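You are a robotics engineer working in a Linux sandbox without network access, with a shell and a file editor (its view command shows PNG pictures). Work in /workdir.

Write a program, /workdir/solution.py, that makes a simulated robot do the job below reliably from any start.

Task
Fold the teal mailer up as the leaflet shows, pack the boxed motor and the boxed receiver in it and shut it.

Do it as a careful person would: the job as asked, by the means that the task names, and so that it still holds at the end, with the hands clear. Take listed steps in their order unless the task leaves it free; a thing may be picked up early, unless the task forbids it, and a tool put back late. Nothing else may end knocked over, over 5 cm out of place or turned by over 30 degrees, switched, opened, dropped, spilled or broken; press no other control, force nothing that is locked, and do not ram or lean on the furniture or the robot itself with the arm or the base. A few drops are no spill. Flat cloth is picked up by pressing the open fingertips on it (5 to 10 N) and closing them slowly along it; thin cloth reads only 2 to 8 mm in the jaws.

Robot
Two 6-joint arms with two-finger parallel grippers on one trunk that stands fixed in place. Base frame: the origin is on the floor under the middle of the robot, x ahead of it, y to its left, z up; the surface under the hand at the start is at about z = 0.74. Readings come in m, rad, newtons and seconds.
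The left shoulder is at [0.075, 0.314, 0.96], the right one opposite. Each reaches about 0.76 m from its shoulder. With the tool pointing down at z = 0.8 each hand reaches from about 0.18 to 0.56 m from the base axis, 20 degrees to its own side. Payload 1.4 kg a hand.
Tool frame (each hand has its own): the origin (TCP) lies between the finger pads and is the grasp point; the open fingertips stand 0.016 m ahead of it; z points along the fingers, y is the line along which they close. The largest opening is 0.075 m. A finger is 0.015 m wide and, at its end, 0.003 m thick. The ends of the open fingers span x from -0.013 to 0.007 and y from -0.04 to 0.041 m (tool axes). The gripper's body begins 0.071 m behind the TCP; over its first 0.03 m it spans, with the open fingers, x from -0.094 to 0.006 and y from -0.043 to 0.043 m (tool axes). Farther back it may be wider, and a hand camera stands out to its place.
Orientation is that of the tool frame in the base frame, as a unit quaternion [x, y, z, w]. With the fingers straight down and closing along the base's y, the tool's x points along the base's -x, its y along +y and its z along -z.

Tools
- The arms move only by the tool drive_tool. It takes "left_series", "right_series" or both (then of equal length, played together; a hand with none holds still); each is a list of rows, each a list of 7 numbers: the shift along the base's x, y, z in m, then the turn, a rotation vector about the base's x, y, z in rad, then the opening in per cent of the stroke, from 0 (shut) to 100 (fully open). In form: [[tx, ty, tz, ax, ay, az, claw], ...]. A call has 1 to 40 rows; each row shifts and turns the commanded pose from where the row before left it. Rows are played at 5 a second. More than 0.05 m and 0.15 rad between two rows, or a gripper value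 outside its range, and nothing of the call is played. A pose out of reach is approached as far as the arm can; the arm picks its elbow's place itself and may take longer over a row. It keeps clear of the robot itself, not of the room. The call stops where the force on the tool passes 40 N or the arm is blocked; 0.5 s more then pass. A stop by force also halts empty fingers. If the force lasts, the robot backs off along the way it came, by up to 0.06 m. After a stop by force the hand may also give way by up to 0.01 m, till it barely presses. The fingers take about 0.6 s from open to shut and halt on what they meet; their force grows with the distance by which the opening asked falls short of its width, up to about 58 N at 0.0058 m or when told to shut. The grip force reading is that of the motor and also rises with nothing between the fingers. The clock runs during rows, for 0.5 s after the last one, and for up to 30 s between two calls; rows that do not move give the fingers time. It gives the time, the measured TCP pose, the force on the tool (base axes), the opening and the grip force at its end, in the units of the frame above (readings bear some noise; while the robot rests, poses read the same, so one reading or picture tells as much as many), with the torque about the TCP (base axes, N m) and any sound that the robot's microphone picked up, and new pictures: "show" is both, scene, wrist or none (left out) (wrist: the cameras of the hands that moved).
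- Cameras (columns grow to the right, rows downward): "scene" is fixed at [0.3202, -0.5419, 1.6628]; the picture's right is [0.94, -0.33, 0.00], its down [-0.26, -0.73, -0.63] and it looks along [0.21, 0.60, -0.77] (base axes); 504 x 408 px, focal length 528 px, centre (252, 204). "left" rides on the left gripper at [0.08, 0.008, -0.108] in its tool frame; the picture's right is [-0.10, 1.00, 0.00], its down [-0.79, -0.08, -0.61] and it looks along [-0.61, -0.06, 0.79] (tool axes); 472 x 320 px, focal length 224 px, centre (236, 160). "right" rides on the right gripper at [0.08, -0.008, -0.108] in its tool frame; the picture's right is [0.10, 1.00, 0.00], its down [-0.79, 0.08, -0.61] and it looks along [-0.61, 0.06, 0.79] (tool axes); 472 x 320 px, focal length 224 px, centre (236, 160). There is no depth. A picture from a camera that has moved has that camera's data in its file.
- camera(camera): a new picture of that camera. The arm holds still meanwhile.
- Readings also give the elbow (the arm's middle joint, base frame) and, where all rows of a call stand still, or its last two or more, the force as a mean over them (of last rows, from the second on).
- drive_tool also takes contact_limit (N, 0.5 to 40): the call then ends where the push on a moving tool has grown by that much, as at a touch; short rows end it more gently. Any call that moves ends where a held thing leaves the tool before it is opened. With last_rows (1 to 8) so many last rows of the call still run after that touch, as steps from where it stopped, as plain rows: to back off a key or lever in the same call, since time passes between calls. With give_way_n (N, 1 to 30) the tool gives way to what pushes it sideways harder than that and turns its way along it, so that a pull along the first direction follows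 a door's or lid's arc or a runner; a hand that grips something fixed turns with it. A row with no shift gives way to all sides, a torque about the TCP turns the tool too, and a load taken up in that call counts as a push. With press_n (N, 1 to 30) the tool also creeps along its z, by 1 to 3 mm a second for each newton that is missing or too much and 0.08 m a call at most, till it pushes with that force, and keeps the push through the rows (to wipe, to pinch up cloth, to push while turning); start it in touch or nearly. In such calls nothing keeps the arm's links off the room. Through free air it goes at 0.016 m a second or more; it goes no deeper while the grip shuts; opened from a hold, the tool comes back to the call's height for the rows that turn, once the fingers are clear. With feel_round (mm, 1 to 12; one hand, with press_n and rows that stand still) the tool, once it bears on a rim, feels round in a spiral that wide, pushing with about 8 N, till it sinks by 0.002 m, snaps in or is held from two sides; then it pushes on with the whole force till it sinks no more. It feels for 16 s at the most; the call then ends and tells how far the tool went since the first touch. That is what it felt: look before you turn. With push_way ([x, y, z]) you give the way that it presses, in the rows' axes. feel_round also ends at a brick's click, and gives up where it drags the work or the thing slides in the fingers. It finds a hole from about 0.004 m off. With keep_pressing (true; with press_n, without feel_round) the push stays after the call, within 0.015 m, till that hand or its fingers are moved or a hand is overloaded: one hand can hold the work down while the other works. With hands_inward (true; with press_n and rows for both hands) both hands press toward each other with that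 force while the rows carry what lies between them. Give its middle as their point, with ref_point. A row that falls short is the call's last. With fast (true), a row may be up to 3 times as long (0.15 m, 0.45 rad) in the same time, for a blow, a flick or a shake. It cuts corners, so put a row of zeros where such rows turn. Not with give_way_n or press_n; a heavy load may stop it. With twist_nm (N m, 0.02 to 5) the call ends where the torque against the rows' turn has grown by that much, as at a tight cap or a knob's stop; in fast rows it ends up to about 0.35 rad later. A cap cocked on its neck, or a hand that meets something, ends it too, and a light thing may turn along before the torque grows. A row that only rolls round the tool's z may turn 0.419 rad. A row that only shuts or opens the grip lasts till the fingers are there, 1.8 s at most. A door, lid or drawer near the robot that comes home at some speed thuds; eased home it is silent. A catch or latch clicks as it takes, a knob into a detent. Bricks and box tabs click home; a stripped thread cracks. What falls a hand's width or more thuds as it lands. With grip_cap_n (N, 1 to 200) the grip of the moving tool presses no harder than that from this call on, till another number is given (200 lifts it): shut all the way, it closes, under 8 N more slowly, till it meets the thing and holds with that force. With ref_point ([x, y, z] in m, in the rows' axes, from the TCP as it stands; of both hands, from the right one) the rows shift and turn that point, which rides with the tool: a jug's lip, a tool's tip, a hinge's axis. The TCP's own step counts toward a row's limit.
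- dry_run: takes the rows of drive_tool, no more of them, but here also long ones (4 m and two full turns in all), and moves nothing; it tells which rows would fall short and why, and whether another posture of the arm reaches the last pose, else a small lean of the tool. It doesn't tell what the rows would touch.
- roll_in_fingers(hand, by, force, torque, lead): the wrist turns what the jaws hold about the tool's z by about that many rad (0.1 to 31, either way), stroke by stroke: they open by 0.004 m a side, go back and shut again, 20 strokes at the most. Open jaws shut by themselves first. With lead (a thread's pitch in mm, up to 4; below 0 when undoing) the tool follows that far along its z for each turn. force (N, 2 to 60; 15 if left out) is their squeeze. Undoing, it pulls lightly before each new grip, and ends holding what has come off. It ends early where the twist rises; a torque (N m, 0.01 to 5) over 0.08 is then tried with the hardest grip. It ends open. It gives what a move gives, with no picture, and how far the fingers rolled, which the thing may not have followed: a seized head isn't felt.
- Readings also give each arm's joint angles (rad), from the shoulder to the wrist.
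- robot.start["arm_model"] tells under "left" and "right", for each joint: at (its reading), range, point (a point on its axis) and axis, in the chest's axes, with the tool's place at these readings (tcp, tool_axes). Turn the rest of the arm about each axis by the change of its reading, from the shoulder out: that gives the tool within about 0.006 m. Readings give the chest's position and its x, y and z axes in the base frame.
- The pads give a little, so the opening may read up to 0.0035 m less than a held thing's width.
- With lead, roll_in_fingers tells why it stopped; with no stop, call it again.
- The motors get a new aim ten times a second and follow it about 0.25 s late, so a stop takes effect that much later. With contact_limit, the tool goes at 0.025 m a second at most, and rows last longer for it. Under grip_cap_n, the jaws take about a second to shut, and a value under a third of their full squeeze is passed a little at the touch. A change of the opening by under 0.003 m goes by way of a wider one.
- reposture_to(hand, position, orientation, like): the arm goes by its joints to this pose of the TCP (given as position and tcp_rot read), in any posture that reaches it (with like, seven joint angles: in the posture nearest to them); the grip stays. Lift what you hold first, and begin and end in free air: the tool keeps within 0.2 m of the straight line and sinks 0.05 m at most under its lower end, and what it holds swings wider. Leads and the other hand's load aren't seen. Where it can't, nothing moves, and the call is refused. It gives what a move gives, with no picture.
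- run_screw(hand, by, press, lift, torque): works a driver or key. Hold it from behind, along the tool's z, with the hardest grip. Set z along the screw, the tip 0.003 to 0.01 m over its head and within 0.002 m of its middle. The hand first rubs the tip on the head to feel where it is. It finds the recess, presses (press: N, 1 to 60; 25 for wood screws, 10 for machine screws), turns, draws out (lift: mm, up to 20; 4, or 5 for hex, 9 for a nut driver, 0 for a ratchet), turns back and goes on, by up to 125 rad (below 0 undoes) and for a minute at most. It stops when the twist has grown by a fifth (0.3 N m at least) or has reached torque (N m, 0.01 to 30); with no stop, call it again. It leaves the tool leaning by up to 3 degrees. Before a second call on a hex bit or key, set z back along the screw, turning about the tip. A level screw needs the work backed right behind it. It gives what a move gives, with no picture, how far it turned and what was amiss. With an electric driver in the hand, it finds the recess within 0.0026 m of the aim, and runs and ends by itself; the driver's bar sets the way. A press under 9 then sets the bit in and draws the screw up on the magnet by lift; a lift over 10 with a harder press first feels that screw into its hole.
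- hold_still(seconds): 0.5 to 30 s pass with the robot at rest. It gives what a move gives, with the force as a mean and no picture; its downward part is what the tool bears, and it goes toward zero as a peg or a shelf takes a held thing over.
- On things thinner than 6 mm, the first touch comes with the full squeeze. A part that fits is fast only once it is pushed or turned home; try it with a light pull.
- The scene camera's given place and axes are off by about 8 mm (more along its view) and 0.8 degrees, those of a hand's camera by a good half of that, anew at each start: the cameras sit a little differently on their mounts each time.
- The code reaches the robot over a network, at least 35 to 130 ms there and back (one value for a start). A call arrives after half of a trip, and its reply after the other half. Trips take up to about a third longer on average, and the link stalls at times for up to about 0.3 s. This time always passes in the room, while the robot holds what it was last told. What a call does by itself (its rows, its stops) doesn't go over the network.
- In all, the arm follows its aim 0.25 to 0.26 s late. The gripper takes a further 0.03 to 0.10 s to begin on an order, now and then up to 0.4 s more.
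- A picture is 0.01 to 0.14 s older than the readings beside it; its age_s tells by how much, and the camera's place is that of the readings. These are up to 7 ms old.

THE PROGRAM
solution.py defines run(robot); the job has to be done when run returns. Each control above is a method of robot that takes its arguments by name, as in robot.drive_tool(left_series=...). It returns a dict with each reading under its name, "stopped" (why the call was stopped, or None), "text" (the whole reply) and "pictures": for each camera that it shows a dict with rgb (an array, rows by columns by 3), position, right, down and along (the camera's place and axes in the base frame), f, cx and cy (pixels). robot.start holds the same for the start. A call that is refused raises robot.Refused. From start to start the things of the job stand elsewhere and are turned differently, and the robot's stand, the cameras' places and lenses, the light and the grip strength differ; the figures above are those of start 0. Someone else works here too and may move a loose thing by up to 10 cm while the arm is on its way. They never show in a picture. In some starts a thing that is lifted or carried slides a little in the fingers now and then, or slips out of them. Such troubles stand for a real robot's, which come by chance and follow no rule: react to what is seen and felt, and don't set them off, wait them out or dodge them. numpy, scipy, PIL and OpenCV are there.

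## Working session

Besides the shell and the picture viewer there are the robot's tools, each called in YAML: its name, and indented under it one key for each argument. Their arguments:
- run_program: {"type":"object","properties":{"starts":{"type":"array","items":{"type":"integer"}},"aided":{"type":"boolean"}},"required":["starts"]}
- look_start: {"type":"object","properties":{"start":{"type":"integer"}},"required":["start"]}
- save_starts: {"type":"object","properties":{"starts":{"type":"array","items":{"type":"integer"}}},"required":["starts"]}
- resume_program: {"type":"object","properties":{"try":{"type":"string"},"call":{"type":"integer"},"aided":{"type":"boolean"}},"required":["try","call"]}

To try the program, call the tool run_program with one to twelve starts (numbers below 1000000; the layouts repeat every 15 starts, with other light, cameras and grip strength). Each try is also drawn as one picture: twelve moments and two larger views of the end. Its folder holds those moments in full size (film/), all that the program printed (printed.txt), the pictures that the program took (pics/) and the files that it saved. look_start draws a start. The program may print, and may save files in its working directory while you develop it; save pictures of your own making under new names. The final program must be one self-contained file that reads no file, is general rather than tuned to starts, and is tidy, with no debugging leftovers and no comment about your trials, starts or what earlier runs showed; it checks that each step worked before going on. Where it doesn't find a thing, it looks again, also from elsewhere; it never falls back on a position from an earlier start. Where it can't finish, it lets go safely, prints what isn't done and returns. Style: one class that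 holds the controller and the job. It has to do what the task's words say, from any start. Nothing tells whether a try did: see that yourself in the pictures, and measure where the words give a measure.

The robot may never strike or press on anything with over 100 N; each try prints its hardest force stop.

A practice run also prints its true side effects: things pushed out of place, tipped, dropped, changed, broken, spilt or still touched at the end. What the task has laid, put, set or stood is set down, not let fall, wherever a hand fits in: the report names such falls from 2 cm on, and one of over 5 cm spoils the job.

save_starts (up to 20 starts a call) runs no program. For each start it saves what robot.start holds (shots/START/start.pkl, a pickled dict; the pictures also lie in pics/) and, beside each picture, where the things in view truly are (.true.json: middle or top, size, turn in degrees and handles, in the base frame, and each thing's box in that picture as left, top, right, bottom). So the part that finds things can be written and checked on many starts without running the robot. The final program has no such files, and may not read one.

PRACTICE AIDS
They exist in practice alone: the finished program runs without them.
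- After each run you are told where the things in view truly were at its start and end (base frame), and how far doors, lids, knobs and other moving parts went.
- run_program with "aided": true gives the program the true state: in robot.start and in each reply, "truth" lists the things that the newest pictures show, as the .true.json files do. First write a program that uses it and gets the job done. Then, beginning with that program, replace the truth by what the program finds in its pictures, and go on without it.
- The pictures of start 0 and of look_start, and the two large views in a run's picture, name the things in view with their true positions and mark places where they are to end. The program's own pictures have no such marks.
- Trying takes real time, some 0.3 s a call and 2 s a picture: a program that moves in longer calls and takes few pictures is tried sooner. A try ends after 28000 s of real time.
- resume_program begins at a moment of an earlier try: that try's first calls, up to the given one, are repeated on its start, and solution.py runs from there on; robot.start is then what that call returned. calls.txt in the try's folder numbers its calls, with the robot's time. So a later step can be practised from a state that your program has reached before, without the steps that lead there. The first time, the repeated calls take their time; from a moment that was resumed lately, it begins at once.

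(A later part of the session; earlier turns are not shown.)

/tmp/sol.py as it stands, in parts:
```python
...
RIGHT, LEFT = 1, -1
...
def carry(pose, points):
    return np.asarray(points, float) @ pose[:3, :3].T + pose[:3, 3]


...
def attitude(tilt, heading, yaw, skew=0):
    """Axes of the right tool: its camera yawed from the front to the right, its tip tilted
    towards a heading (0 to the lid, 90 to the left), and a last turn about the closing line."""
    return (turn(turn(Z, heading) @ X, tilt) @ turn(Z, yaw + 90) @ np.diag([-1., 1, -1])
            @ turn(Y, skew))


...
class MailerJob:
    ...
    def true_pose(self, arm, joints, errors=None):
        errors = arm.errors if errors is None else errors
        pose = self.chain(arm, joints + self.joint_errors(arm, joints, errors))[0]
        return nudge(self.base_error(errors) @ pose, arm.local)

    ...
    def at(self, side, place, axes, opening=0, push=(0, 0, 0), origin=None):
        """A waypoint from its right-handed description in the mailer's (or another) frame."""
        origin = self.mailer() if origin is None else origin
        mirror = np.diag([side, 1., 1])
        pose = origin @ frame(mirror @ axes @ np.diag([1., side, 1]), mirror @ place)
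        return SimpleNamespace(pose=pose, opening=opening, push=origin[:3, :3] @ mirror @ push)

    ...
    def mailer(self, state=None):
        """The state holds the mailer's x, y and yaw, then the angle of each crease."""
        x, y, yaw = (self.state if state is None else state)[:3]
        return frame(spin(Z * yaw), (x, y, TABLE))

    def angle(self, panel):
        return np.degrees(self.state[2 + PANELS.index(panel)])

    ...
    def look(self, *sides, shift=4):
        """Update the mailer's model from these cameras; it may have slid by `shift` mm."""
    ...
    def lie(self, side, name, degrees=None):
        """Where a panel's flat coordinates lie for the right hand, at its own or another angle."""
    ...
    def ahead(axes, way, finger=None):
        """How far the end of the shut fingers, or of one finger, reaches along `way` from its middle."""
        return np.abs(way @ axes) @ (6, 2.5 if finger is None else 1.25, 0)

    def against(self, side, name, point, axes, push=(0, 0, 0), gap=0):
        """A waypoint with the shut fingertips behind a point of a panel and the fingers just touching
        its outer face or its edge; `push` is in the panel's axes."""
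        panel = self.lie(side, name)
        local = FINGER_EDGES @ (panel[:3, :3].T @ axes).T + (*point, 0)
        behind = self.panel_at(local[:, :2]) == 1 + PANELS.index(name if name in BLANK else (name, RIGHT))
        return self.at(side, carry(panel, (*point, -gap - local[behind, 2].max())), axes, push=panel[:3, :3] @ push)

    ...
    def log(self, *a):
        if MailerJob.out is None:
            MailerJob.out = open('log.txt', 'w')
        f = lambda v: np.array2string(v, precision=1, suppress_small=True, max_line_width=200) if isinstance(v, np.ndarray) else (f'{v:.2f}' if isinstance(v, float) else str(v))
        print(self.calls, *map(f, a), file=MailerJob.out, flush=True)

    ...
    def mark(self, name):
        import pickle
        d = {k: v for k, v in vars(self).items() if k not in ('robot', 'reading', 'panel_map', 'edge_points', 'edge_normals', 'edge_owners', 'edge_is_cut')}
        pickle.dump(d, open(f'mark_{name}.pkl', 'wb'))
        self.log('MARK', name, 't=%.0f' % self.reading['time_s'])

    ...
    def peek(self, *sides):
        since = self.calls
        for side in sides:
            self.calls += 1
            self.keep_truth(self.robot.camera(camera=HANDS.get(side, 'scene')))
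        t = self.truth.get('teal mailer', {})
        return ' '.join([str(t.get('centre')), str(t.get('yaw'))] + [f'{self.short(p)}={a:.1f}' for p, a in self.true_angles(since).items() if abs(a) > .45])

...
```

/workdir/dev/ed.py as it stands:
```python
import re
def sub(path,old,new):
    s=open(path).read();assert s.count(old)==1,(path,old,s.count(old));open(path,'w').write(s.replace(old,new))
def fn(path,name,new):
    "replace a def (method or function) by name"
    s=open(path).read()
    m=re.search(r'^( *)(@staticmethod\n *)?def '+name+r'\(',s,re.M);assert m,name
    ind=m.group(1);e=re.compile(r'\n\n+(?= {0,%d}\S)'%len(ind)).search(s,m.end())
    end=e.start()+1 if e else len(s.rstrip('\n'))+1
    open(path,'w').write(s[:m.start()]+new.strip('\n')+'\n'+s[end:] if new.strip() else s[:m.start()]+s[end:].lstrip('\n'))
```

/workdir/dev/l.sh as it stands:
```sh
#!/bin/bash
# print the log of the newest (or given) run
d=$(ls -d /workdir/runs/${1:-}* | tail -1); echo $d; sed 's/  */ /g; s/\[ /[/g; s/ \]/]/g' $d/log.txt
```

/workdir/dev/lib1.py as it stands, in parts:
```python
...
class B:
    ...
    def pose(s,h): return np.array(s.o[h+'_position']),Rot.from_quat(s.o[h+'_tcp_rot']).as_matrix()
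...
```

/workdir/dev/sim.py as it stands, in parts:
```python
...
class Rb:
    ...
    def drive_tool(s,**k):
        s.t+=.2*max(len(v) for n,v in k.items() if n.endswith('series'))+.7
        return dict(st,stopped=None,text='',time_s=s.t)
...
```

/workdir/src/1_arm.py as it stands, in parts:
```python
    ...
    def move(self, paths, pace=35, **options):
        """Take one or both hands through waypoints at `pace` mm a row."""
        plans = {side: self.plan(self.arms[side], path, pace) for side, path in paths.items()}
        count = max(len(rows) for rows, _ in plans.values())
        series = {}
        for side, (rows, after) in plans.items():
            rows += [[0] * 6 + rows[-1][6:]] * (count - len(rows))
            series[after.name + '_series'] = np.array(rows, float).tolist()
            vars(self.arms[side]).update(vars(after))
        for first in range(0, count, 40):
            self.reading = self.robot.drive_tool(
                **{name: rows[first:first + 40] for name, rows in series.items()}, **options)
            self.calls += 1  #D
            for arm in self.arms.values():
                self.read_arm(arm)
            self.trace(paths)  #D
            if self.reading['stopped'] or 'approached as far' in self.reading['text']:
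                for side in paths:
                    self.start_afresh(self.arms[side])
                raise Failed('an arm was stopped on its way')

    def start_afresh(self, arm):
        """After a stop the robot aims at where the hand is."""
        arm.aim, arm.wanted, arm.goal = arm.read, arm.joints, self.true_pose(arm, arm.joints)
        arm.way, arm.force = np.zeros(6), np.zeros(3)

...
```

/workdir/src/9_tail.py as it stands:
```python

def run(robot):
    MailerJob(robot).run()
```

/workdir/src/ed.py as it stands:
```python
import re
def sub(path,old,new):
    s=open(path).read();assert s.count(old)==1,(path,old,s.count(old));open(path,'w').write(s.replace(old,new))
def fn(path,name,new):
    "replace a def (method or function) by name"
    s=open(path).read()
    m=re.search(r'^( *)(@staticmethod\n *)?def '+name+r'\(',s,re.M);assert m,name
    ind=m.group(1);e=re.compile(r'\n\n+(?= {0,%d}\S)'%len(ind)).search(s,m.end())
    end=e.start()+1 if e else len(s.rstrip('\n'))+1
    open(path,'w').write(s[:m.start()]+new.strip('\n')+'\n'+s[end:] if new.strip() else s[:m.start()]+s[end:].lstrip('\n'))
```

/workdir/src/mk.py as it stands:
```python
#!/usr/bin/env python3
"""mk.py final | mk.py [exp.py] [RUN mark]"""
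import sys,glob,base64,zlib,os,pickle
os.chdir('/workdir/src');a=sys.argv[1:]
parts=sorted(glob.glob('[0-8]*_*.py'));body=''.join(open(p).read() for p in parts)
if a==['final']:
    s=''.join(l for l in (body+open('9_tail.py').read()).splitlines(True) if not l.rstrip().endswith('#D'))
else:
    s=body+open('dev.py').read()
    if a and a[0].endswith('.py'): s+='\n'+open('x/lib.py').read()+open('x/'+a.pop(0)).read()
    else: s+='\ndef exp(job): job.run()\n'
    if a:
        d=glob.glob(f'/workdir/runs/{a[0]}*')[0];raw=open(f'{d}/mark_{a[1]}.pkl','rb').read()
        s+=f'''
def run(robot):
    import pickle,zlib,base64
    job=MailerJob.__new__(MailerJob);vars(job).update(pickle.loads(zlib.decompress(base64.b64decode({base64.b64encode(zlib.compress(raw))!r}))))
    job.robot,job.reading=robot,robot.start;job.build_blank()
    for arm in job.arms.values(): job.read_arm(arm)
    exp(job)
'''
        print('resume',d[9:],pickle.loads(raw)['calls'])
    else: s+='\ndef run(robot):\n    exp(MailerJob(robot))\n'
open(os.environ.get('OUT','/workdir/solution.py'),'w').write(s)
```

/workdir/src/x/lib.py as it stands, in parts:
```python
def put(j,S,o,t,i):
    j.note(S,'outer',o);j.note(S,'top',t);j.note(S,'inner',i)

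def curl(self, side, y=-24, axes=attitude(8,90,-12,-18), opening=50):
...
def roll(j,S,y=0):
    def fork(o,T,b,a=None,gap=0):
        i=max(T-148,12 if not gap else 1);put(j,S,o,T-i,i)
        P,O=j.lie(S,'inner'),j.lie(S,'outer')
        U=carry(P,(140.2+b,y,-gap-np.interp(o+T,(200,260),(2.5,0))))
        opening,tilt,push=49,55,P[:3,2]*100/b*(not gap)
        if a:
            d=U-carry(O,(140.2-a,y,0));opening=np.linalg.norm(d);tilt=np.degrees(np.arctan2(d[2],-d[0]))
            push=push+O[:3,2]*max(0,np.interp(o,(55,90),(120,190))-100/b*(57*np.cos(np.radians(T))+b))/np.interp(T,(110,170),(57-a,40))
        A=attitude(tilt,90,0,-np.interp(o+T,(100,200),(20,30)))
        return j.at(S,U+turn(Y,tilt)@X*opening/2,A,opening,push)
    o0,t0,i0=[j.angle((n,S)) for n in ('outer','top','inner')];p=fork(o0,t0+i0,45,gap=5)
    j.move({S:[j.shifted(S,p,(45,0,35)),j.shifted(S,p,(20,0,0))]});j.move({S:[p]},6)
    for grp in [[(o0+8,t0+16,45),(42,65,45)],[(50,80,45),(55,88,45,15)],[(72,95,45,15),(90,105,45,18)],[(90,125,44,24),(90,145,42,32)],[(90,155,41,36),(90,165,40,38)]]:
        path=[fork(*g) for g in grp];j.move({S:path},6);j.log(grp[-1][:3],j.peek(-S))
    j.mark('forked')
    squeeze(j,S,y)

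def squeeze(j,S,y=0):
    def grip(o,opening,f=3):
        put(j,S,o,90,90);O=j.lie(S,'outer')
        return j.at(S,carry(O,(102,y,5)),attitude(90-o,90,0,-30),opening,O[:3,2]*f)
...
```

View /workdir/pics/a.png

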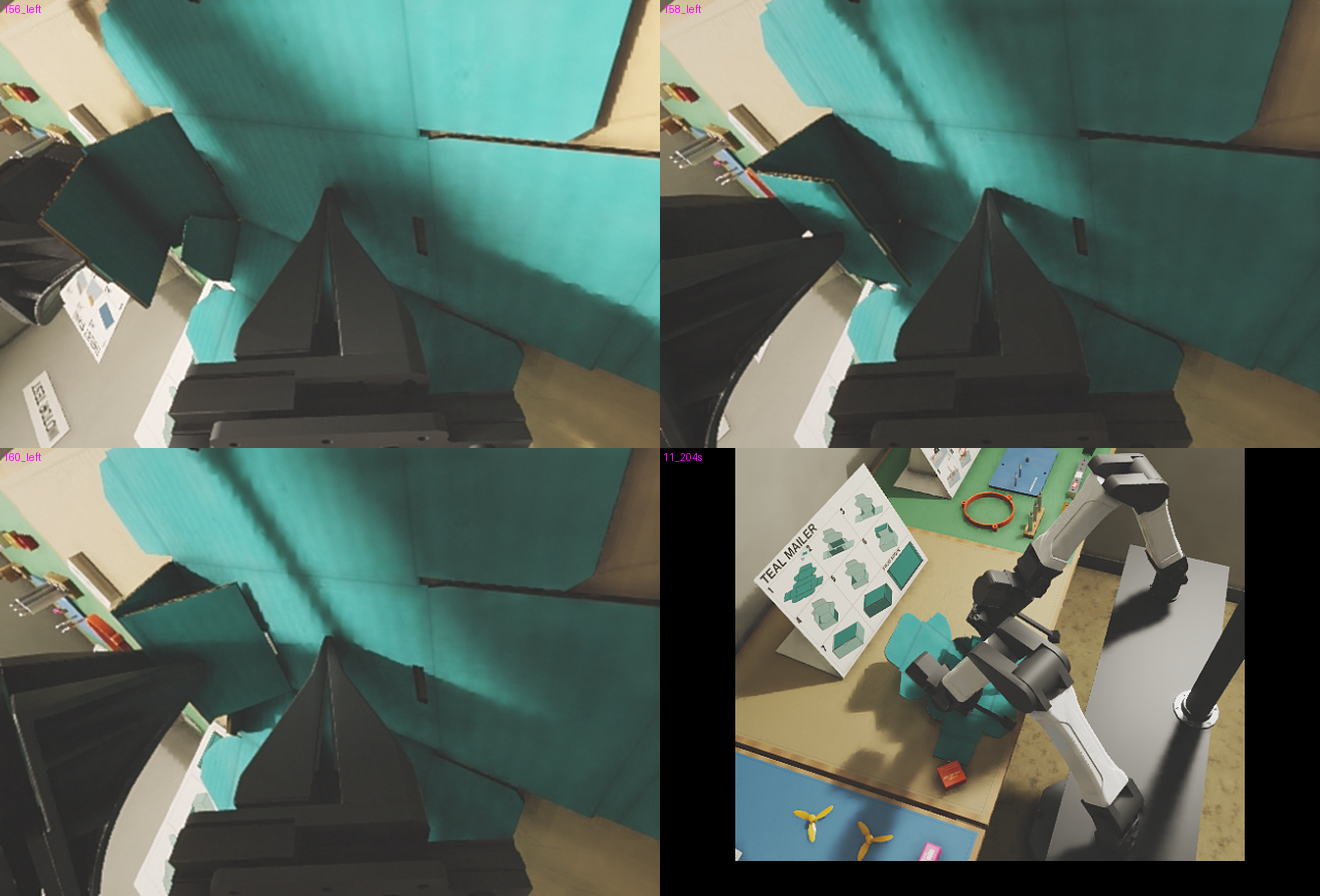

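```bash
cd /workdir/src; python3 - <<'E'
from ed import *
sub('x/lib.py',"P[:3,2]*100/b*(not gap)","P[:3,2]*55/b*(not gap)")
sub('x/lib.py',"np.interp(o,(55,90),(120,190))-100/b","np.interp(o,(55,90),(50,85))-55/b")
sub('x/lib.py',"[(72,95,45,15),(90,105,45,18)],[(90,125,44,24),(90,145,42,32)],[(90,155,41,36),(90,165,40,38)]]","[(70,100,45,17),(78,120,44,22)],[(80,135,43,27),(82,148,42,32)],[(84,158,41,36),(85,165,40,38)]]")
sub('x/lib.py',"def grip(o,opening,f=3)","def grip(o,opening,f=1.2)")
sub('1_arm.py',"""            if self.reading['stopped'] or""","""            if 'left the tool' in (self.reading['stopped'] or ''):  #D
                for side in paths: self.start_afresh(self.arms[side])  #D
                return self.move({s: p[-1:] for s, p in paths.items()}, pace, **options)  #D
            if self.reading['stopped'] or""")
E
cat > x/a.py <<'E'
def exp(j):
    R,L=RIGHT,LEFT
    roll(j,R)
    j.mark('rolled')
E
./mk.py a.py 046 spried && ../dev/sim.py
```

```text
resume runs/046_start3 116
ok t=29
```

resume_program:
  try: "runs/046_start3"
  call: 116
  aided: true

```text
start 3: the program ran to its end; ended at 215 s after 22 calls; force stops 0; side effects: mb box is still touched; picture: runs/047_start3/film.png
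truly, at the start (base frame, m): teal mailer middle [0.452, -0.034, 0.741], turned -96.0 degrees; boxed motor middle [0.39, 0.242, 0.75], turned 45.0 degrees; teal mailer inside top [0.456, -0.034, 0.743], turned -96.0 degrees; boxed receiver middle [0.404, -0.3, 0.748], turned 23.0 degrees; teal mailer right front ear middle [0.371, -0.125, 0.741], turned to -0.0 degrees (shut 90.0, open 0.0); teal mailer right inner wall middle [0.434, -0.208, 0.741], turned to -0.0 degrees (shut 90.0, open 0.0); teal mailer right wall top middle [0.437, -0.177, 0.741], turned to -0.0 degrees (shut 90.0, open 0.0); teal mailer right outer wall middle [0.441, -0.145, 0.741], turned to -0.0 degrees (shut 90.0, open 0.0); teal mailer left front ear middle [0.39, 0.072, 0.741], turned to -0.0 degrees (shut 90.0, open 0.0); teal mailer front wall middle [0.379, -0.026, 0.741], turned to 0.0 degrees (shut 90.0, open 0.0); teal mailer right back ear middle [0.513, -0.139, 0.741], turned to 0.0 degrees (shut 90.0, open 0.0); teal mailer left outer wall middle [0.462, 0.078, 0.741], turned to -0.0 degrees (shut 90.0, open 0.0); teal mailer left wall top middle [0.466, 0.11, 0.741], turned to -0.0 degrees (shut 90.0, open 0.0); teal mailer left inner wall middle [0.469, 0.14, 0.741], turned to -0.0 degrees (shut 90.0, open 0.0); teal mailer back wall middle [0.524, -0.041, 0.741], turned to -0.0 degrees (shut 90.0, open 0.0); teal mailer right lid wing middle [0.586, -0.14, 0.741], turned to 0.0 degrees (shut 90.0, open 0.0)
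truly, at the end (base frame, m): teal mailer middle [0.413, 0.011, 0.741], turned -85.0 degrees; boxed motor middle [0.388, 0.245, 0.75], turned 41.0 degrees; teal mailer inside top [0.417, 0.011, 0.743], turned -85.0 degrees; boxed receiver middle [0.403, -0.297, 0.748], turned 23.0 degrees; teal mailer left outer wall middle [0.403, 0.122, 0.742], turned to 0.5 degrees (shut 90.0, open 0.0); teal mailer front wall middle [0.341, 0.004, 0.742], turned to 0.2 degrees (shut 90.0, open 0.0); teal mailer left front ear middle [0.333, 0.103, 0.742], turned to 0.0 degrees (shut 90.0, open 0.0); teal mailer back wall middle [0.479, 0.016, 0.76], turned to 41.1 degrees (shut 90.0, open 0.0); teal mailer left back ear middle [0.469, 0.115, 0.759], turned to 0.1 degrees (shut 90.0, open 0.0); teal mailer left wall top middle [0.401, 0.154, 0.742], turned to -0.0 degrees (shut 90.0, open 0.0); teal mailer right front ear middle [0.351, -0.094, 0.742], turned to 0.1 degrees (shut 90.0, open 0.0); teal mailer right inner wall middle [0.427, -0.14, 0.77], turned to 78.8 degrees (shut 90.0, open 0.0); teal mailer right outer wall middle [0.423, -0.101, 0.742], turned to 1.1 degrees (shut 90.0, open 0.0); teal mailer right wall top middle [0.426, -0.133, 0.743], turned to 1.0 degrees (shut 90.0, open 0.0); teal mailer right back ear middle [0.476, -0.076, 0.77], turned to 50.9 degrees (shut 90.0, open 0.0); teal mailer left inner wall middle [0.398, 0.185, 0.742], turned to -0.0 degrees (shut 90.0, open 0.0)
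truly, parts that move: teal mailer right front ear turns from 90 (shut) to 0 (open) degrees: -0 at the start, -0 to 0.1 on the way, 0.1 at the end; teal mailer right inner wall turns from 90 (shut) to 0 (open) degrees: -0 at the start, -0.7 to 134.6 on the way, 78.8 at the end; teal mailer right wall top turns from 90 (shut) to 0 (open) degrees: -0 at the start, -0.7 to 8.9 on the way, 1 at the end; teal mailer right outer wall turns from 90 (shut) to 0 (open) degrees: -0 at the start, -0.1 to 1.1 on the way, 1.1 at the end; teal mailer left front ear turns from 90 (shut) to 0 (open) degrees: -0 at the start, -0 to -0 on the way, 0 at the end; teal mailer front wall turns from 90 (shut) to 0 (open) degrees: 0 at the start, 0 to 0.2 on the way, 0.2 at the end; teal mailer right back ear turns from 90 (shut) to 0 (open) degrees: 0 at the start, 0 to 52.9 on the way, 50.9 at the end; teal mailer left outer wall turns from 90 (shut) to 0 (open) degrees: -0 at the start, -0 to 0.6 on the way, 0.5 at the end
```

```bash
cd /workdir; dev/l.sh | cut -c1-200
```

```text
/workdir/runs/047_start3
117 r [215.7 1.5 23.8] e [2.3 1.5 8.1] F [-3. 2. -2.7] w50
118 r [202. 5.9 24.1] e [8.7 5.9 8.4] F [-6.2 1.9 -4.2] w50
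119 r [139. 15.4 78.7] e [7.3 15.4 14.7] F [-5.6 -0.2 -3.9] w49
120 (42, 65, 45) [0.413, 0.011, 0.741] -85.0 back=44.6 Rbe=52.6 Rt=6.1 Ri=67.4 Lo=0.6
121 r [98.2 1.1 56.6] e [2.3 1.1 -0.7] F [-1.2 -0.6 -1.] w52
122 (55, 88, 45) [0.413, 0.011, 0.741] -85.0 back=44.6 Rbe=52.6 Rt=8.9 Ri=123.0 Lo=0.6
123 r [85.3 -0.3 39.8] e [13.5 -0.3 -2.3] F [-4.1 0.5 -2.9] w42
124 (78, 120, 44) [0.413, 0.011, 0.741] -85.0 back=42.7 Rbe=51.1 Rt=7.9 Ri=129.5 Lo=0.6
125 r [88.4 6.4 36.4] e [13.8 6.4 9.1] F [-5.3 1.8 -7.3] w28
126 (82, 148, 42) [0.413, 0.011, 0.741] -85.0 back=41.9 Rbe=51.2 Rt=7.0 Ri=130.6 Lo=0.5
127 r [94.6 7.7 35.5] e [15.9 7.7 14.1] F [-7. 4.2 -11.9] w16
128 (85, 165, 40) [0.413, 0.011, 0.741] -85.0 back=41.5 Rbe=51.1 Rt=5.0 Ri=132.7 Lo=0.5
128 MARK forked t=203
129 r [96.4 8.1 33.2] e [16.7 8.1 12.9] F [-5.8 3.2 -10.4] w12
130 shut [0.413, 0.011, 0.741] -85.0 back=41.1 Rbe=50.9 Rt=3.0 Ri=134.6 Lo=0.5
131 r [98.4 9. 36.] e [18.7 9. 15.7] F [-6.9 5.6 -16.3] w9
132 shut [0.413, 0.011, 0.741] -85.0 back=41.1 Rbe=50.9 Rt=-0.6 Ri=133.8 Lo=0.5
133 r [99.4 9.1 37.7] e [21.9 9.1 18.] F [-5.6 3.5 -13.7] w7
134 97 [0.413, 0.011, 0.741] -85.0 back=41.1 Rbe=50.9 Ri=131.8 Lo=0.5
135 r [104.6 9.4 41.9] e [24.9 9.4 21.6] F [-6.6 6.7 -18.9] w7
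136 r [79.2 -30.1 91.4] e [0.2 -0.1 1.1] F [-0.6 0.6 -1.8] w35
138 free [0.413, 0.011, 0.741] -85.0 back=41.1 Rbe=50.9 Ro=1.1 Rt=1.0 Ri=78.8 Lo=0.5
138 MARK rolled t=215
```

```bash
cd /workdir/src; python3 - <<'E'
from ed import *
sub('x/lib.py',"""        opening,tilt,push=49,55,P[:3,2]*55/b*(not gap)
""","""        tilt,push=np.interp(o+T,(40,110),(48,55)),P[:3,2]*55/b*(not gap)
        if not a:
            p=j.against(S,'inner',(140.2+b,y),attitude(tilt,90,0,-20),gap=gap)
            U=carry(np.linalg.inv(j.mailer()),p.pose[:3,3])*(S,1,1)
            opening=np.clip((U[2]-16)/.8,0,49)
""")
sub('x/lib.py',"for grp in [[(o0+8,t0+16,45),(42,65,45)]","for grp in [[(o0+6,t0+10,45),(28,52,45),(42,65,45)]")
E
cat > x/a.py <<'E'
def exp(j):
    R,L=RIGHT,LEFT
    j.look(R)
    if j.angle(('top',R))<15:
        curl(j,R);j.look(R)
    roll(j,R)
    j.mark('rolled')
E
./mk.py a.py 046 spried && ../dev/sim.py
```

```text
resume runs/046_start3 116
ok t=29
```

resume_program:
  try: "runs/046_start3"
  call: 116
  aided: true

```text
start 3: the program crashed; ended at 202 s after 11 calls; force stops 0; side effects: mb box is still touched; picture: runs/048_start3/film.png
truly, at the start (base frame, m): teal mailer middle [0.452, -0.034, 0.741], turned -96.0 degrees; boxed motor middle [0.39, 0.242, 0.75], turned 45.0 degrees; teal mailer inside top [0.456, -0.034, 0.743], turned -96.0 degrees; boxed receiver middle [0.404, -0.3, 0.748], turned 23.0 degrees; teal mailer right front ear middle [0.371, -0.125, 0.741], turned to -0.0 degrees (shut 90.0, open 0.0); teal mailer right inner wall middle [0.434, -0.208, 0.741], turned to -0.0 degrees (shut 90.0, open 0.0); teal mailer right wall top middle [0.437, -0.177, 0.741], turned to -0.0 degrees (shut 90.0, open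 0.0); teal mailer right outer wall middle [0.441, -0.145, 0.741], turned to -0.0 degrees (shut 90.0, open 0.0); teal mailer left front ear middle [0.39, 0.072, 0.741], turned to -0.0 degrees (shut 90.0, open 0.0); teal mailer front wall middle [0.379, -0.026, 0.741], turned to 0.0 degrees (shut 90.0, open 0.0); teal mailer right back ear middle [0.513, -0.139, 0.741], turned to 0.0 degrees (shut 90.0, open 0.0); teal mailer left outer wall middle [0.462, 0.078, 0.741], turned to -0.0 degrees (shut 90.0, open 0.0); teal mailer left wall top middle [0.466, 0.11, 0.741], turned to -0.0 degrees (shut 90.0, open 0.0); teal mailer left inner wall middle [0.469, 0.14, 0.741], turned to -0.0 degrees (shut 90.0, open 0.0); teal mailer back wall middle [0.524, -0.041, 0.741], turned to -0.0 degrees (shut 90.0, open 0.0); teal mailer right lid wing middle [0.586, -0.14, 0.741], turned to 0.0 degrees (shut 90.0, open 0.0)
truly, at the end (base frame, m): teal mailer middle [0.41, 0.002, 0.741], turned -89.0 degrees; boxed motor middle [0.39, 0.242, 0.75], turned 45.0 degrees; teal mailer inside top [0.414, 0.002, 0.743], turned -89.0 degrees; boxed receiver middle [0.404, -0.3, 0.748], turned 23.0 degrees; teal mailer left outer wall middle [0.408, 0.114, 0.742], turned to 0.1 degrees (shut 90.0, open 0.0); teal mailer front wall middle [0.337, 0.0, 0.742], turned to 0.1 degrees (shut 90.0, open 0.0); teal mailer left front ear middle [0.337, 0.099, 0.742], turned to 0.0 degrees (shut 90.0, open 0.0); teal mailer back wall middle [0.475, 0.003, 0.762], turned to 45.0 degrees (shut 90.0, open 0.0); teal mailer left back ear middle [0.471, 0.102, 0.761], turned to 0.1 degrees (shut 90.0, open 0.0); teal mailer left wall top middle [0.407, 0.146, 0.742], turned to -0.0 degrees (shut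 90.0, open 0.0); teal mailer right inner wall middle [0.413, -0.173, 0.742], turned to -0.5 degrees (shut 90.0, open 0.0); teal mailer right wall top middle [0.412, -0.142, 0.742], turned to -0.5 degrees (shut 90.0, open 0.0); teal mailer right outer wall middle [0.412, -0.11, 0.742], turned to 0.7 degrees (shut 90.0, open 0.0); teal mailer left inner wall middle [0.407, 0.177, 0.742], turned to -0.0 degrees (shut 90.0, open 0.0); teal mailer right back ear middle [0.464, -0.089, 0.771], turned to 52.8 degrees (shut 90.0, open 0.0); teal mailer lid middle [0.52, 0.004, 0.816], turned to 8.1 degrees (shut 90.0, open 0.0)
truly, parts that move: teal mailer right front ear turns from 90 (shut) to 0 (open) degrees: -0 at the start, -0 to -0 on the way, 0 at the end; teal mailer right inner wall turns from 90 (shut) to 0 (open) degrees: -0 at the start, -0.7 to -0 on the way, -0.5 at the end; teal mailer right wall top turns from 90 (shut) to 0 (open) degrees: -0 at the start, -0.7 to -0 on the way, -0.5 at the end; teal mailer right outer wall turns from 90 (shut) to 0 (open) degrees: -0 at the start, -0 to 0.7 on the way, 0.7 at the end; teal mailer left front ear turns from 90 (shut) to 0 (open) degrees: -0 at the start, -0 to -0 on the way, 0 at the end; teal mailer front wall turns from 90 (shut) to 0 (open) degrees: 0 at the start, 0 to 0.1 on the way, 0.1 at the end; teal mailer right back ear turns from 90 (shut) to 0 (open) degrees: 0 at the start, 0 to 52.8 on the way, 52.8 at the end; teal mailer left outer wall turns from 90 (shut) to 0 (open) degrees: -0 at the start, -0 to 0.1 on the way, 0.1 at the end
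Traceback (most recent call last):
  File "solution.py", line 1034, in run
    exp(job)
    ~~~^^^^^
  File "solution.py", line 1026, in exp
    roll(j,R)
    ~~~~^^^^^
  File "solution.py", line 1005, in roll
    j.move({S:[j.shifted(S,p,(45,0,35)),j.shifted(S,p,(20,0,0))]});j.move({S:[p]},6)
    ~~~~~~^^^^^^^^^^^^^^^^^^^^^^^^^^^^^^^^^^^^^^^^^^^^^^^^^^^^^^^^
  File "solution.py", line 282, in move
    plans = {side: self.plan(self.arms[side], path, pace) for side, path in paths.items()}
                   ~~~~~~~~~^^^^^^^^^^^^^^^^^^^^^^^^^^^^^
  File "solution.py", line 268, in plan
    raise Failed('a move would go through the table')
<run_path>.Failed: a move would go through the table
```

```bash
cd /workdir; dev/l.sh | cut -c1-200
```

```text
/workdir/runs/048_start3
117 LOOK [1] 0.90/129 [397.5 -0.] -88.7 d [-0.2 0.1] back=45(45) lid=8(8) Rbe=53(53)
118 r [184.1 -20.6 12.] e [-0.1 -2.1 0.6] F [0.2 -0.2 0.5] w50
119 LOOK [1] 0.75/80 [396. 1.2] -88.4 d [-1.5 1.2] back=45(45) lid=8 Rbe=53(53)
120 r [185.3 -23.8 4.6] e [1.1 -5.3 -0.9] F [-0.1 0. -2.5] w49
121 r [175.2 -24. 5.4] e [-2. -5.5 -0.1] F [-4.7 0.4 -2.8] w50
122 r [148.8 -16.7 61.3] e [-13.2 1.9 4.3] F [-0.4 -0.3 0.5] w50
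123 [0.41, 0.002, 0.741] -89.0 back=45.0 Rbe=52.8 Ro=0.7 Rt=-0.5 Ri=-0.5
124 r [62.1 -17.1 105.2] e [-13.3 1.4 3.9] F [0.4 -0.1 0.7] w50
125 [0.41, 0.002, 0.741] -89.0 back=45.0 lid=8.1 Rbe=52.8 Ro=0.7
126 r [170.3 -19.1 101.2] e [-0.5 -0.6 -0.3] F [0.1 0.2 -0.1] w50
127 LOOK [1] 0.88/130 [397. -0.3] -88.7 d [1. -1.5] back=45(45) lid=8(8) Rbe=53(53)
```

```bash
cd /workdir/src; cat > x/a.py <<'E'
def trial(self, side, y, att, slide, force, down, opening, dx):
    axes=attitude(*att)
    lower = axes[:, 1] * -np.sign(axes[2, 1]) * (opening / 2 + 1.25)
    offset = X * self.ahead(axes, X, 1) + Z * self.ahead(axes, Z, 1) - lower
    def go(pace, *steps):
        path = []
        for angles, gap, rise, inward, up in steps:
            put(self,side,*angles)
            path.append(self.at(side, carry(self.lie(side,'inner'), (200+3*(y==0)+dx,y,0)) + offset + gap * X + rise * Z, axes, opening, up * Z - inward * X))
        self.move({side: path}, pace)
        arm=self.arms[side]
        return (self.true_pose(arm, arm.joints)[:3, 3] - arm.goal[:3, 3]) @ self.mailer()[:3, :3]
    F=(0,0,0)
    go(35, (F, 12, 20, 0, 0), (F, 7, 6, 0, 0))
    go(4, (F, 7, 0, 0, 0), (F, 7, 0, 0, -down))
    a=go(3, (F, 0, 0, 2.5, -down), (F, 0, 0, slide, -down+.5))
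    b=go(4, (F, 0, 0, force, -1), (F, 0, 0, force, 0),((3,1,1),0,0,force,.3),((6,6,6),0,0,force,.3),((9,9,8),0,0,force,0))
    self.log('T',y,*att,slide,force,down,opening,dx,'|',a,b,'OK' if b[0]>-force*2.2-.5 else 'fail')
    go(15, ((3,2,2),0,0,0,0),((3,2,2),20,0,0,0))

def exp(j):
    j.verbose=False;rng=np.random.default_rng(1);c=lambda *a:a[rng.integers(len(a))]
    for k in range(48):
        trial(j,RIGHT,c(-20,0),(c(5,9,14),90,c(0,-12),c(-8,-18,-30)),c(3.5,4.5,5.5),c(1.8,2.5,3.2),c(2.5,4),c(35,50),round(rng.normal(0,1),1))
    j.log(j.peek(RIGHT))
E
./mk.py a.py 046 spried && ../dev/sim.py
```

```text
resume runs/046_start3 116
ok t=479
```

resume_program:
  try: "runs/046_start3"
  call: 116
  aided: true

```text
start 3: the program ran to its end; ended at 634 s after 241 calls; force stops 0; side effects: mb box is still touched; picture: runs/049_start3/film.png
truly, at the start (base frame, m): teal mailer middle [0.452, -0.034, 0.741], turned -96.0 degrees; boxed motor middle [0.39, 0.242, 0.75], turned 45.0 degrees; teal mailer inside top [0.456, -0.034, 0.743], turned -96.0 degrees; boxed receiver middle [0.404, -0.3, 0.748], turned 23.0 degrees; teal mailer right front ear middle [0.371, -0.125, 0.741], turned to -0.0 degrees (shut 90.0, open 0.0); teal mailer right inner wall middle [0.434, -0.208, 0.741], turned to -0.0 degrees (shut 90.0, open 0.0); teal mailer right wall top middle [0.437, -0.177, 0.741], turned to -0.0 degrees (shut 90.0, open 0.0); teal mailer right outer wall middle [0.441, -0.145, 0.741], turned to -0.0 degrees (shut 90.0, open 0.0); teal mailer left front ear middle [0.39, 0.072, 0.741], turned to -0.0 degrees (shut 90.0, open 0.0); teal mailer front wall middle [0.379, -0.026, 0.741], turned to 0.0 degrees (shut 90.0, open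 0.0); teal mailer right back ear middle [0.513, -0.139, 0.741], turned to 0.0 degrees (shut 90.0, open 0.0); teal mailer left outer wall middle [0.462, 0.078, 0.741], turned to -0.0 degrees (shut 90.0, open 0.0); teal mailer left wall top middle [0.466, 0.11, 0.741], turned to -0.0 degrees (shut 90.0, open 0.0); teal mailer left inner wall middle [0.469, 0.14, 0.741], turned to -0.0 degrees (shut 90.0, open 0.0); teal mailer back wall middle [0.524, -0.041, 0.741], turned to -0.0 degrees (shut 90.0, open 0.0); teal mailer right lid wing middle [0.586, -0.14, 0.741], turned to 0.0 degrees (shut 90.0, open 0.0)
truly, at the end (base frame, m): teal mailer middle [0.409, 0.003, 0.741], turned -88.0 degrees; boxed motor middle [0.39, 0.242, 0.75], turned 45.0 degrees; teal mailer inside top [0.413, 0.003, 0.743], turned -88.0 degrees; boxed receiver middle [0.404, -0.3, 0.748], turned 23.0 degrees; teal mailer right inner wall middle [0.414, -0.172, 0.742], turned to 0.6 degrees (shut 90.0, open 0.0); teal mailer left outer wall middle [0.406, 0.115, 0.742], turned to 0.1 degrees (shut 90.0, open 0.0); teal mailer front wall middle [0.336, 0.001, 0.742], turned to 0.1 degrees (shut 90.0, open 0.0); teal mailer left front ear middle [0.335, 0.1, 0.742], turned to 0.0 degrees (shut 90.0, open 0.0); teal mailer right wall top middle [0.413, -0.141, 0.742], turned to 0.5 degrees (shut 90.0, open 0.0); teal mailer back wall middle [0.474, 0.005, 0.762], turned to 44.8 degrees (shut 90.0, open 0.0); teal mailer left back ear middle [0.47, 0.104, 0.76], turned to 0.0 degrees (shut 90.0, open 0.0); teal mailer left wall top middle [0.405, 0.147, 0.742], turned to -0.1 degrees (shut 90.0, open 0.0); teal mailer right outer wall middle [0.412, -0.109, 0.741], turned to 0.0 degrees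 (shut 90.0, open 0.0); teal mailer right front ear middle [0.34, -0.098, 0.742], turned to -0.0 degrees (shut 90.0, open 0.0); teal mailer left inner wall middle [0.404, 0.178, 0.742], turned to -0.0 degrees (shut 90.0, open 0.0); teal mailer lid middle [0.52, 0.006, 0.816], turned to 7.6 degrees (shut 90.0, open 0.0)
truly, parts that move: teal mailer right front ear turns from 90 (shut) to 0 (open) degrees: -0 at the start, -0 to -0 on the way, -0 at the end; teal mailer right inner wall turns from 90 (shut) to 0 (open) degrees: -0 at the start, -0.7 to 7.4 on the way, 0.6 at the end; teal mailer right wall top turns from 90 (shut) to 0 (open) degrees: -0 at the start, -0.7 to 8.1 on the way, 0.5 at the end; teal mailer right outer wall turns from 90 (shut) to 0 (open) degrees: -0 at the start, -0 to 12.2 on the way, 0 at the end; teal mailer left front ear turns from 90 (shut) to 0 (open) degrees: -0 at the start, -0 to -0 on the way, 0 at the end; teal mailer front wall turns from 90 (shut) to 0 (open) degrees: 0 at the start, 0 to 0.2 on the way, 0.1 at the end; teal mailer right back ear turns from 90 (shut) to 0 (open) degrees: 0 at the start, 0 to 52.8 on the way, 52.4 at the end; teal mailer left outer wall turns from 90 (shut) to 0 (open) degrees: -0 at the start, -0 to 0.2 on the way, 0.1 at the end
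```

```bash
cd /workdir; dev/l.sh | cut -d' ' -f3- | sort -k8,8 -k7,7 | sed 's/0 / /g'
```

```text
/workdir/runs/049_start3
0.003, 0.741] -88. back=44.8 lid=7.6 Rt=0.5 Ri=0.6
-2 5 9  -8 4.5 1.8 2.5 35 -0.5 | [-3.4 -11. 0.2] [-4.9 -6.4 2.7] fail
-2 9 9 -12 -18 5.5 1.8 2.5 35 1.1 | [-6.3 -18.1 0.2] [-7. -10.8 2.9] fail
-2 9 9 -12 -3 5.5 1.8 2.5 5 0.2 | [-5. -15. -0.4] [-3.6 -13.6 2.1] OK
 14 9 -12 -18 5.5 1.8 2.5 5 -0.5 | [-3.7 -6.5 0.2] [-2.3 -5.9 -1.] OK
 14 9  -18 5.5 1.8 2.5 5 -0.1 | [-4. -6.3 0.2] [-7.9 -1.4 0.6] fail
 5 9 -12 -18 5.5 1.8 2.5 5 0.2 | [-7.4 -14.8 0.5] [-7.2 -9.2 3.1] fail
 5 9  -8 3.5 1.8 2.5 35 -1.3 | [-5.4 -18. -0.] [-5.5 -14.6 1.3] fail
-2 14 9 -12 -3 4.5 2.5 2.5 35 2.5 | [-6.7 -14.8 0.5] [-5.3 -11.7 1.4] OK
-2 14 9  -8 4.5 2.5 2.5 5 -2.7 | [-1. -3.6 -0.2] [0.1 -3.3 -1.] OK
-2 5 9 -12 -18 5.5 2.5 2.5 35 0.1 | [-4.1 -6.6 -0.1] [-2.6 -6.5 -0.7] OK
-2 9 9 -12 -3 3.5 2.5 2.5 5 1.2 | [-4.1 -12.1 -0.1] [-3.7 -10.3 0.4] OK
-2 9 9 -12 -3 4.5 2.5 2.5 5 2.0 | [-7.2 -19.9 -0.1] [-11.2 -12. 4.] fail
 5 9  -18 5.5 2.5 2.5 5 0.3 | [-5.6 -11.5 0.4] [-10.8 -3.5 2.8] fail
 9 9 -12 -18 4.5 2.5 2.5 35 -0.0 | [-6.8 -16.3 1.] [-9.4 -10.5 3.5] fail
-2 14 9 -12 -3 5.5 3.2 2.5 35 -0.3 | [-3.5 -8.2 -0.3] [-2.8 -8. -1.3] OK
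-2 14 9  -3 5.5 3.2 2.5 5 -0.4 | [-0.7 -10.7 -0.4] [-7.7 -5.1 3.3] fail
-2 14 9  -8 3.5 3.2 2.5 5 -0.8 | [-3. -14.6 -0.1] [-11.5 -11.4 4.4] fail
-2 5 9 -12 -8 5.5 3.2 2.5 5 0.0 | [-4.1 -10.5 0.1] [-3.2 -10.4 0.7] OK
-2 5 9  -18 4.5 3.2 2.5 5 0.6 | [-4. -6.2 0.3] [-3.2 -5.9 -0.6] OK
 14 9 -12 -8 4.5 3.2 2.5 35 0.9 | [-5.6 -8.5 0.2] [-12.4 -5.3 3.1] fail
 14 9  -18 4.5 3.2 2.5 5 -0.6 | [-6.5 -17.5 0.4] [-5.8 -17.6 -0.] OK
 5 9 -12 -18 3.5 3.2 2.5 5 0.2 | [0.7 -10.2 -0.5] [-15. -2.1 4.2] fail
 5 9 -12 -8 4.5 3.2 2.5 5 -0.4 | [-6.6 -16.8 -0.] [-5.7 -16.4 0.2] OK
 9 9 -12 -8 4.5 3.2 2.5 35 -0.9 | [-6.1 -13.8 0.4] [-12.9 -12.2 2.7] fail
 9 9 -12 -8 5.5 3.2 2.5 35 -0.1 | [-6. -11.2 0.3] [-5.5 -11. 0.9] OK
 9 9  -18 5.5 3.2 2.5 35 1.2 | [-8.3 -16.2 0.6] [-14.4 -12.1 4.8] fail
 9 9  -18 5.5 3.2 2.5 5 0.4 | [-5.8 -20.1 0.1] [-7.2 -18.1 1.4] OK
 9 9  -3 5.5 3.2 2.5 5 -0.2 | [-7. -14.8 0.4] [-6.2 -12.4 2.1] OK
 9 9  -3 5.5 3.2 2.5 5 -1.1 | [-6.5 -14.5 0.5] [-5.5 -13.6 1.1] OK
-2 14 9  -18 5.5 1.8 4 35 0.2 | [-4.3 -6.7 0.7] [-2.2 -5.2 -0.1] OK
-2 5 9 -12 -3 5.5 1.8 4 5 0.9 | [1.2 -9.4 -0.8] [-8.5 -1.9 3.5] fail
-2 9 9 -12 -3 3.5 1.8 4 5 0.9 | [-0.6 -4.8 -0.8] [-9.6 2.1 2.3] fail
-2 9 9 -12 -8 3.5 1.8 4 5 0.5 | [4.5 -14.9 -1.] [-4.4 -8.6 2.7] OK
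 5 9 -12 -18 4.5 1.8 4 35 1.1 | [-6.1 -11.4 0.1] [-6.3 -4.7 3.1] fail
 9 9 -12 -3 3.5 1.8 4 5 0.9 | [-1.2 -7.4 -0.7] [-10.8 -1.6 2.2] fail
-2 14 9 -12 -8 5.5 2.5 4 35 0.8 | [-6.6 -18.8 0.1] [-8.7 -14.4 3.8] fail
-2 9 9 -12 -8 4.5 2.5 4 35 -0.3 | [-3.2 -3.5 0.] [-2.4 -3. 0.5] OK
-2 9 9  -18 4.5 2.5 4 35 0.7 | [-4.2 -13.1 -0.] [-10. -6.1 3.2] fail
-2 9 9  -3 5.5 2.5 4 5 0.3 | [2. -8. -1.1] [-2.2 -7.9 -0.8] OK
 14 9  -8 3.5 2.5 4 35 0.5 | [-4. -9.9 -0.1] [-4.1 -8.6 -0.1] OK
 5 9 -12 -3 5.5 2.5 4 35 -1.2 | [-1.1 -14.7 -0.8] [-11.6 -7.4 4.1] fail
 9 9  -3 3.5 2.5 4 5 0.3 | [-1.8 -6.2 -0.5] [-2.8 -5.7 -1.3] OK
-2 14 9 -12 -3 4.5 3.2 4 35 -1.4 | [-11.3 -24.2 -0.2] [-15.1 -14.2 6.1] fail
-2 5 9 -12 -18 5.5 3.2 4 5 0.3 | [-4.1 -8. -0.2] [-3.3 -7.6 1.1] OK
-2 5 9  -18 4.5 3.2 4 35 -1.2 | [0.4 -16.1 -0.5] [-14.3 -8.7 3.9] fail
-2 9 9 -12 -8 4.5 3.2 4 35 2.1 | [-6.2 -13. -0.3] [-6.4 -12.9 1.6] OK
-2 9 9  -8 4.5 3.2 4 35 -1.3 | [-3.4 -17.7 -0.3] [-3.2 -17.5 0.1] OK
 14 9  -18 5.5 3.2 4 5 -0.6 | [-5. -14.8 0.1] [-14.1 -10.4 4.8] fail
```

```bash
cd /workdir; grep ' T ' runs/049_start3/log.txt | sed 's/  */ /g; s/\[ /[/g' | awk '{printf "%s:%s,%s,%s d%s o%s ",$1,$4,$6,$7,$10,$11; for(i=14;i<=16;i++) printf "%s ",$i; print $NF}' | paste - - ; sed -n '150,156p' runs/049_start3/calls.txt | cut -c1-300
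```

```text
120:9,-12,-30 d4 o50 [-0.6 -4.8 -0.8] fail	125:9,0,-30 d4 o50 [-1.8 -6.2 -0.5] OK
130:14,-12,-18 d2.50 o50 [-3.7 -6.5 0.2] OK	135:9,-12,-8 d4 o35 [-3.2 -3.5 0. OK
140:14,0,-8 d2.50 o50 [-1. -3.6 -0.2] OK	145:14,0,-18 d4 o35 [-4.3 -6.7 0.7] OK
150:5,0,-18 d2.50 o50 [-4. -6.2 0.3] OK	155:5,-12,-18 d2.50 o35 [-4.1 -6.6 -0.1] OK
160:14,0,-18 d2.50 o50 [-4. -6.3 0.2] fail	165:9,-12,-30 d4 o50 [-1.2 -7.4 -0.7] fail
170:14,-12,-8 d2.50 o35 [-5.6 -8.5 0.2] fail	175:14,-12,-30 d2.50 o35 [-3.5 -8.2 -0.3] OK
180:5,-12,-18 d2.50 o50 [0.7 -10.2 -0.5] fail	185:5,-12,-18 d4 o50 [-4.1 -8. -0.2] OK
190:9,0,-30 d4 o50 [2. -8. -1.1] OK	195:14,0,-30 d2.50 o50 [-0.7 -10.7 -0.4] fail
200:5,-12,-30 d4 o50 [1.2 -9.4 -0.8] fail	205:14,0,-8 d4 o35 [-4. -9.9 -0.1] OK
210:5,-12,-18 d4 o35 [-6.1 -11.4 0.1] fail	215:5,0,-18 d2.50 o50 [-5.6 -11.5 0.4] fail
220:9,-12,-30 d2.50 o50 [-4.1 -12.1 -0.1] OK	225:9,-12,-8 d2.50 o35 [-6. -11.2 0.3] OK
230:5,-12,-8 d2.50 o50 [-4.1 -10.5 0.1] OK	235:9,0,-18 d4 o35 [-4.2 -13.1 -0. fail
240:14,-12,-30 d2.50 o35 [-6.7 -14.8 0.5] OK	245:5,0,-8 d2.50 o35 [-3.4 -11. 0.2] fail
250:9,0,-30 d2.50 o50 [-7. -14.8 0.4] OK	255:9,0,-30 d2.50 o50 [-6.5 -14.5 0.5] OK
260:9,-12,-8 d4 o50 [4.5 -14.9 -1. OK	265:5,-12,-30 d4 o35 [-1.1 -14.7 -0.8] fail
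270:9,-12,-8 d4 o35 [-6.2 -13. -0.3] OK	275:5,-12,-18 d2.50 o50 [-7.4 -14.8 0.5] fail
280:14,0,-18 d4 o50 [-5. -14.8 0.1] fail	285:9,-12,-30 d2.50 o50 [-5. -15. -0.4] OK
290:9,-12,-18 d2.50 o35 [-6.8 -16.3 1. fail	295:5,0,-18 d4 o35 [0.4 -16.1 -0.5] fail
300:9,-12,-8 d2.50 o35 [-6.1 -13.8 0.4] fail	305:14,0,-8 d2.50 o50 [-3. -14.6 -0.1] fail
310:9,0,-18 d2.50 o35 [-8.3 -16.2 0.6] fail	315:9,-12,-18 d2.50 o35 [-6.3 -18.1 0.2] fail
320:9,-12,-30 d2.50 o50 [-7.2 -19.9 -0.1] fail	325:9,0,-8 d4 o35 [-3.4 -17.7 -0.3] OK
330:14,0,-18 d2.50 o50 [-6.5 -17.5 0.4] OK	335:5,-12,-8 d2.50 o50 [-6.6 -16.8 -0. OK
340:14,-12,-8 d4 o35 [-6.6 -18.8 0.1] fail	345:5,0,-8 d2.50 o35 [-5.4 -18. -0. fail
350:9,0,-18 d2.50 o50 [-5.8 -20.1 0.1] OK	355:14,-12,-30 d4 o35 [-11.3 -24.2 -0.2] fail
150 247.3 s drive_tool
151 249.1 s drive_tool
152 250.7 s drive_tool
153 251.8 s drive_tool
154 253.4 s drive_tool
155 256.6 s drive_tool
156 258.3 s drive_tool
```

```bash
cd /workdir/src; cat > x/a.py <<'E'
def exp(j):
    D=lambda rows:j.robot.drive_tool(right_series=[list(map(float,r))+[60] for r in rows])
    last=[None]
    def probe(tag):
        a=np.array([.012,.012,.012,.04,.04,.04]);r=D([a,a,0*a,0*a,-a,-a/2,-a/4,-a/4,0*a])
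        p=np.array(r['right_position'])*1e3;q=Rotation.from_quat(r['right_tcp_rot'])
        if last[0]: j.log(tag,p-last[0][0],(q*last[0][1].inv()).as_rotvec()*1e3)
        last[0]=p,q
    D([(0,-.02,.03,0,0,0)]*2)
    probe('');probe('none');probe('none')
    for k in range(3): D([(0,.00004,0,0,0,0)]*40)
    probe('tiny y 4.8')
    for k in range(2): D([(0,0,0,0,0,.0004)]*40)
    probe('tiny rot 32')
    for k in range(20): D([(0,0,0,0,0,0)])
    probe('20 zero calls')
    for k in range(10): D([(.001,.002,-.001,0,0,0)]);D([(-.001,-.002,.001,0,0,0)])
    probe('20 small calls')
    a=np.array([.02,.02,.01,.08,.05,.1])
    for k in range(6): D([a]*3);D([-a]*3)
    probe('12 big calls')
    for k in range(3): D([a/6]*18+[-a]*3)
    probe('3 mixed calls')
E
./mk.py a.py 046 spried
```

```text
resume runs/046_start3 116
```

resume_program:
  try: "runs/046_start3"
  call: 116
  aided: true

```text
start 3: the program ran to its end; ended at 307 s after 70 calls; force stops 0; side effects: mb box is still touched; picture: runs/050_start3/film.png
truly, at the start (base frame, m): teal mailer middle [0.452, -0.034, 0.741], turned -96.0 degrees; boxed motor middle [0.39, 0.242, 0.75], turned 45.0 degrees; teal mailer inside top [0.456, -0.034, 0.743], turned -96.0 degrees; boxed receiver middle [0.404, -0.3, 0.748], turned 23.0 degrees; teal mailer right front ear middle [0.371, -0.125, 0.741], turned to -0.0 degrees (shut 90.0, open 0.0); teal mailer right inner wall middle [0.434, -0.208, 0.741], turned to -0.0 degrees (shut 90.0, open 0.0); teal mailer right wall top middle [0.437, -0.177, 0.741], turned to -0.0 degrees (shut 90.0, open 0.0); teal mailer right outer wall middle [0.441, -0.145, 0.741], turned to -0.0 degrees (shut 90.0, open 0.0); teal mailer left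 front ear middle [0.39, 0.072, 0.741], turned to -0.0 degrees (shut 90.0, open 0.0); teal mailer front wall middle [0.379, -0.026, 0.741], turned to 0.0 degrees (shut 90.0, open 0.0); teal mailer right back ear middle [0.513, -0.139, 0.741], turned to 0.0 degrees (shut 90.0, open 0.0); teal mailer left outer wall middle [0.462, 0.078, 0.741], turned to -0.0 degrees (shut 90.0, open 0.0); teal mailer left wall top middle [0.466, 0.11, 0.741], turned to -0.0 degrees (shut 90.0, open 0.0); teal mailer left inner wall middle [0.469, 0.14, 0.741], turned to -0.0 degrees (shut 90.0, open 0.0); teal mailer back wall middle [0.524, -0.041, 0.741], turned to -0.0 degrees (shut 90.0, open 0.0); teal mailer right lid wing middle [0.586, -0.14, 0.741], turned to 0.0 degrees (shut 90.0, open 0.0)
truly, at the end (base frame, m): teal mailer middle [0.409, 0.002, 0.741], turned -89.0 degrees; boxed motor middle [0.39, 0.242, 0.75], turned 45.0 degrees; teal mailer inside top [0.413, 0.002, 0.743], turned -89.0 degrees; boxed receiver middle [0.404, -0.3, 0.748], turned 23.0 degrees; teal mailer left outer wall middle [0.407, 0.114, 0.742], turned to 0.1 degrees (shut 90.0, open 0.0); teal mailer front wall middle [0.337, 0.0, 0.742], turned to 0.1 degrees (shut 90.0, open 0.0); teal mailer left front ear middle [0.336, 0.099, 0.742], turned to 0.0 degrees (shut 90.0, open 0.0); teal mailer back wall middle [0.474, 0.003, 0.762], turned to 45.0 degrees (shut 90.0, open 0.0); teal mailer left back ear middle [0.471, 0.102, 0.76], turned to 0.0 degrees (shut 90.0, open 0.0); teal mailer left wall top middle [0.407, 0.145, 0.742], turned to -0.0 degrees (shut 90.0, open 0.0); teal mailer left inner wall middle [0.406, 0.176, 0.742], turned to -0.0 degrees (shut 90.0, open 0.0); teal mailer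 lid middle [0.52, 0.004, 0.816], turned to 8.0 degrees (shut 90.0, open 0.0); teal mailer left lid wing middle [0.518, 0.096, 0.816], turned to 0.1 degrees (shut 90.0, open 0.0); teal mailer right back ear middle [0.464, -0.089, 0.771], turned to 52.7 degrees (shut 90.0, open 0.0); teal mailer right front ear middle [0.34, -0.099, 0.742], turned to 0.0 degrees (shut 90.0, open 0.0); teal mailer right outer wall middle [0.411, -0.11, 0.742], turned to 0.6 degrees (shut 90.0, open 0.0)
truly, parts that move: teal mailer right front ear turns from 90 (shut) to 0 (open) degrees: -0 at the start, -0 to -0 on the way, 0 at the end; teal mailer right inner wall turns from 90 (shut) to 0 (open) degrees: -0 at the start, -0.7 to -0 on the way, -0.7 at the end; teal mailer right wall top turns from 90 (shut) to 0 (open) degrees: -0 at the start, -0.7 to -0 on the way, -0.7 at the end; teal mailer right outer wall turns from 90 (shut) to 0 (open) degrees: -0 at the start, -0 to 0.7 on the way, 0.6 at the end; teal mailer left front ear turns from 90 (shut) to 0 (open) degrees: -0 at the start, -0 to -0 on the way, 0 at the end; teal mailer front wall turns from 90 (shut) to 0 (open) degrees: 0 at the start, 0 to 0.1 on the way, 0.1 at the end; teal mailer right back ear turns from 90 (shut) to 0 (open) degrees: 0 at the start, 0 to 52.8 on the way, 52.7 at the end; teal mailer left outer wall turns from 90 (shut) to 0 (open) degrees: -0 at the start, -0 to 0.1 on the way, 0.1 at the end
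```

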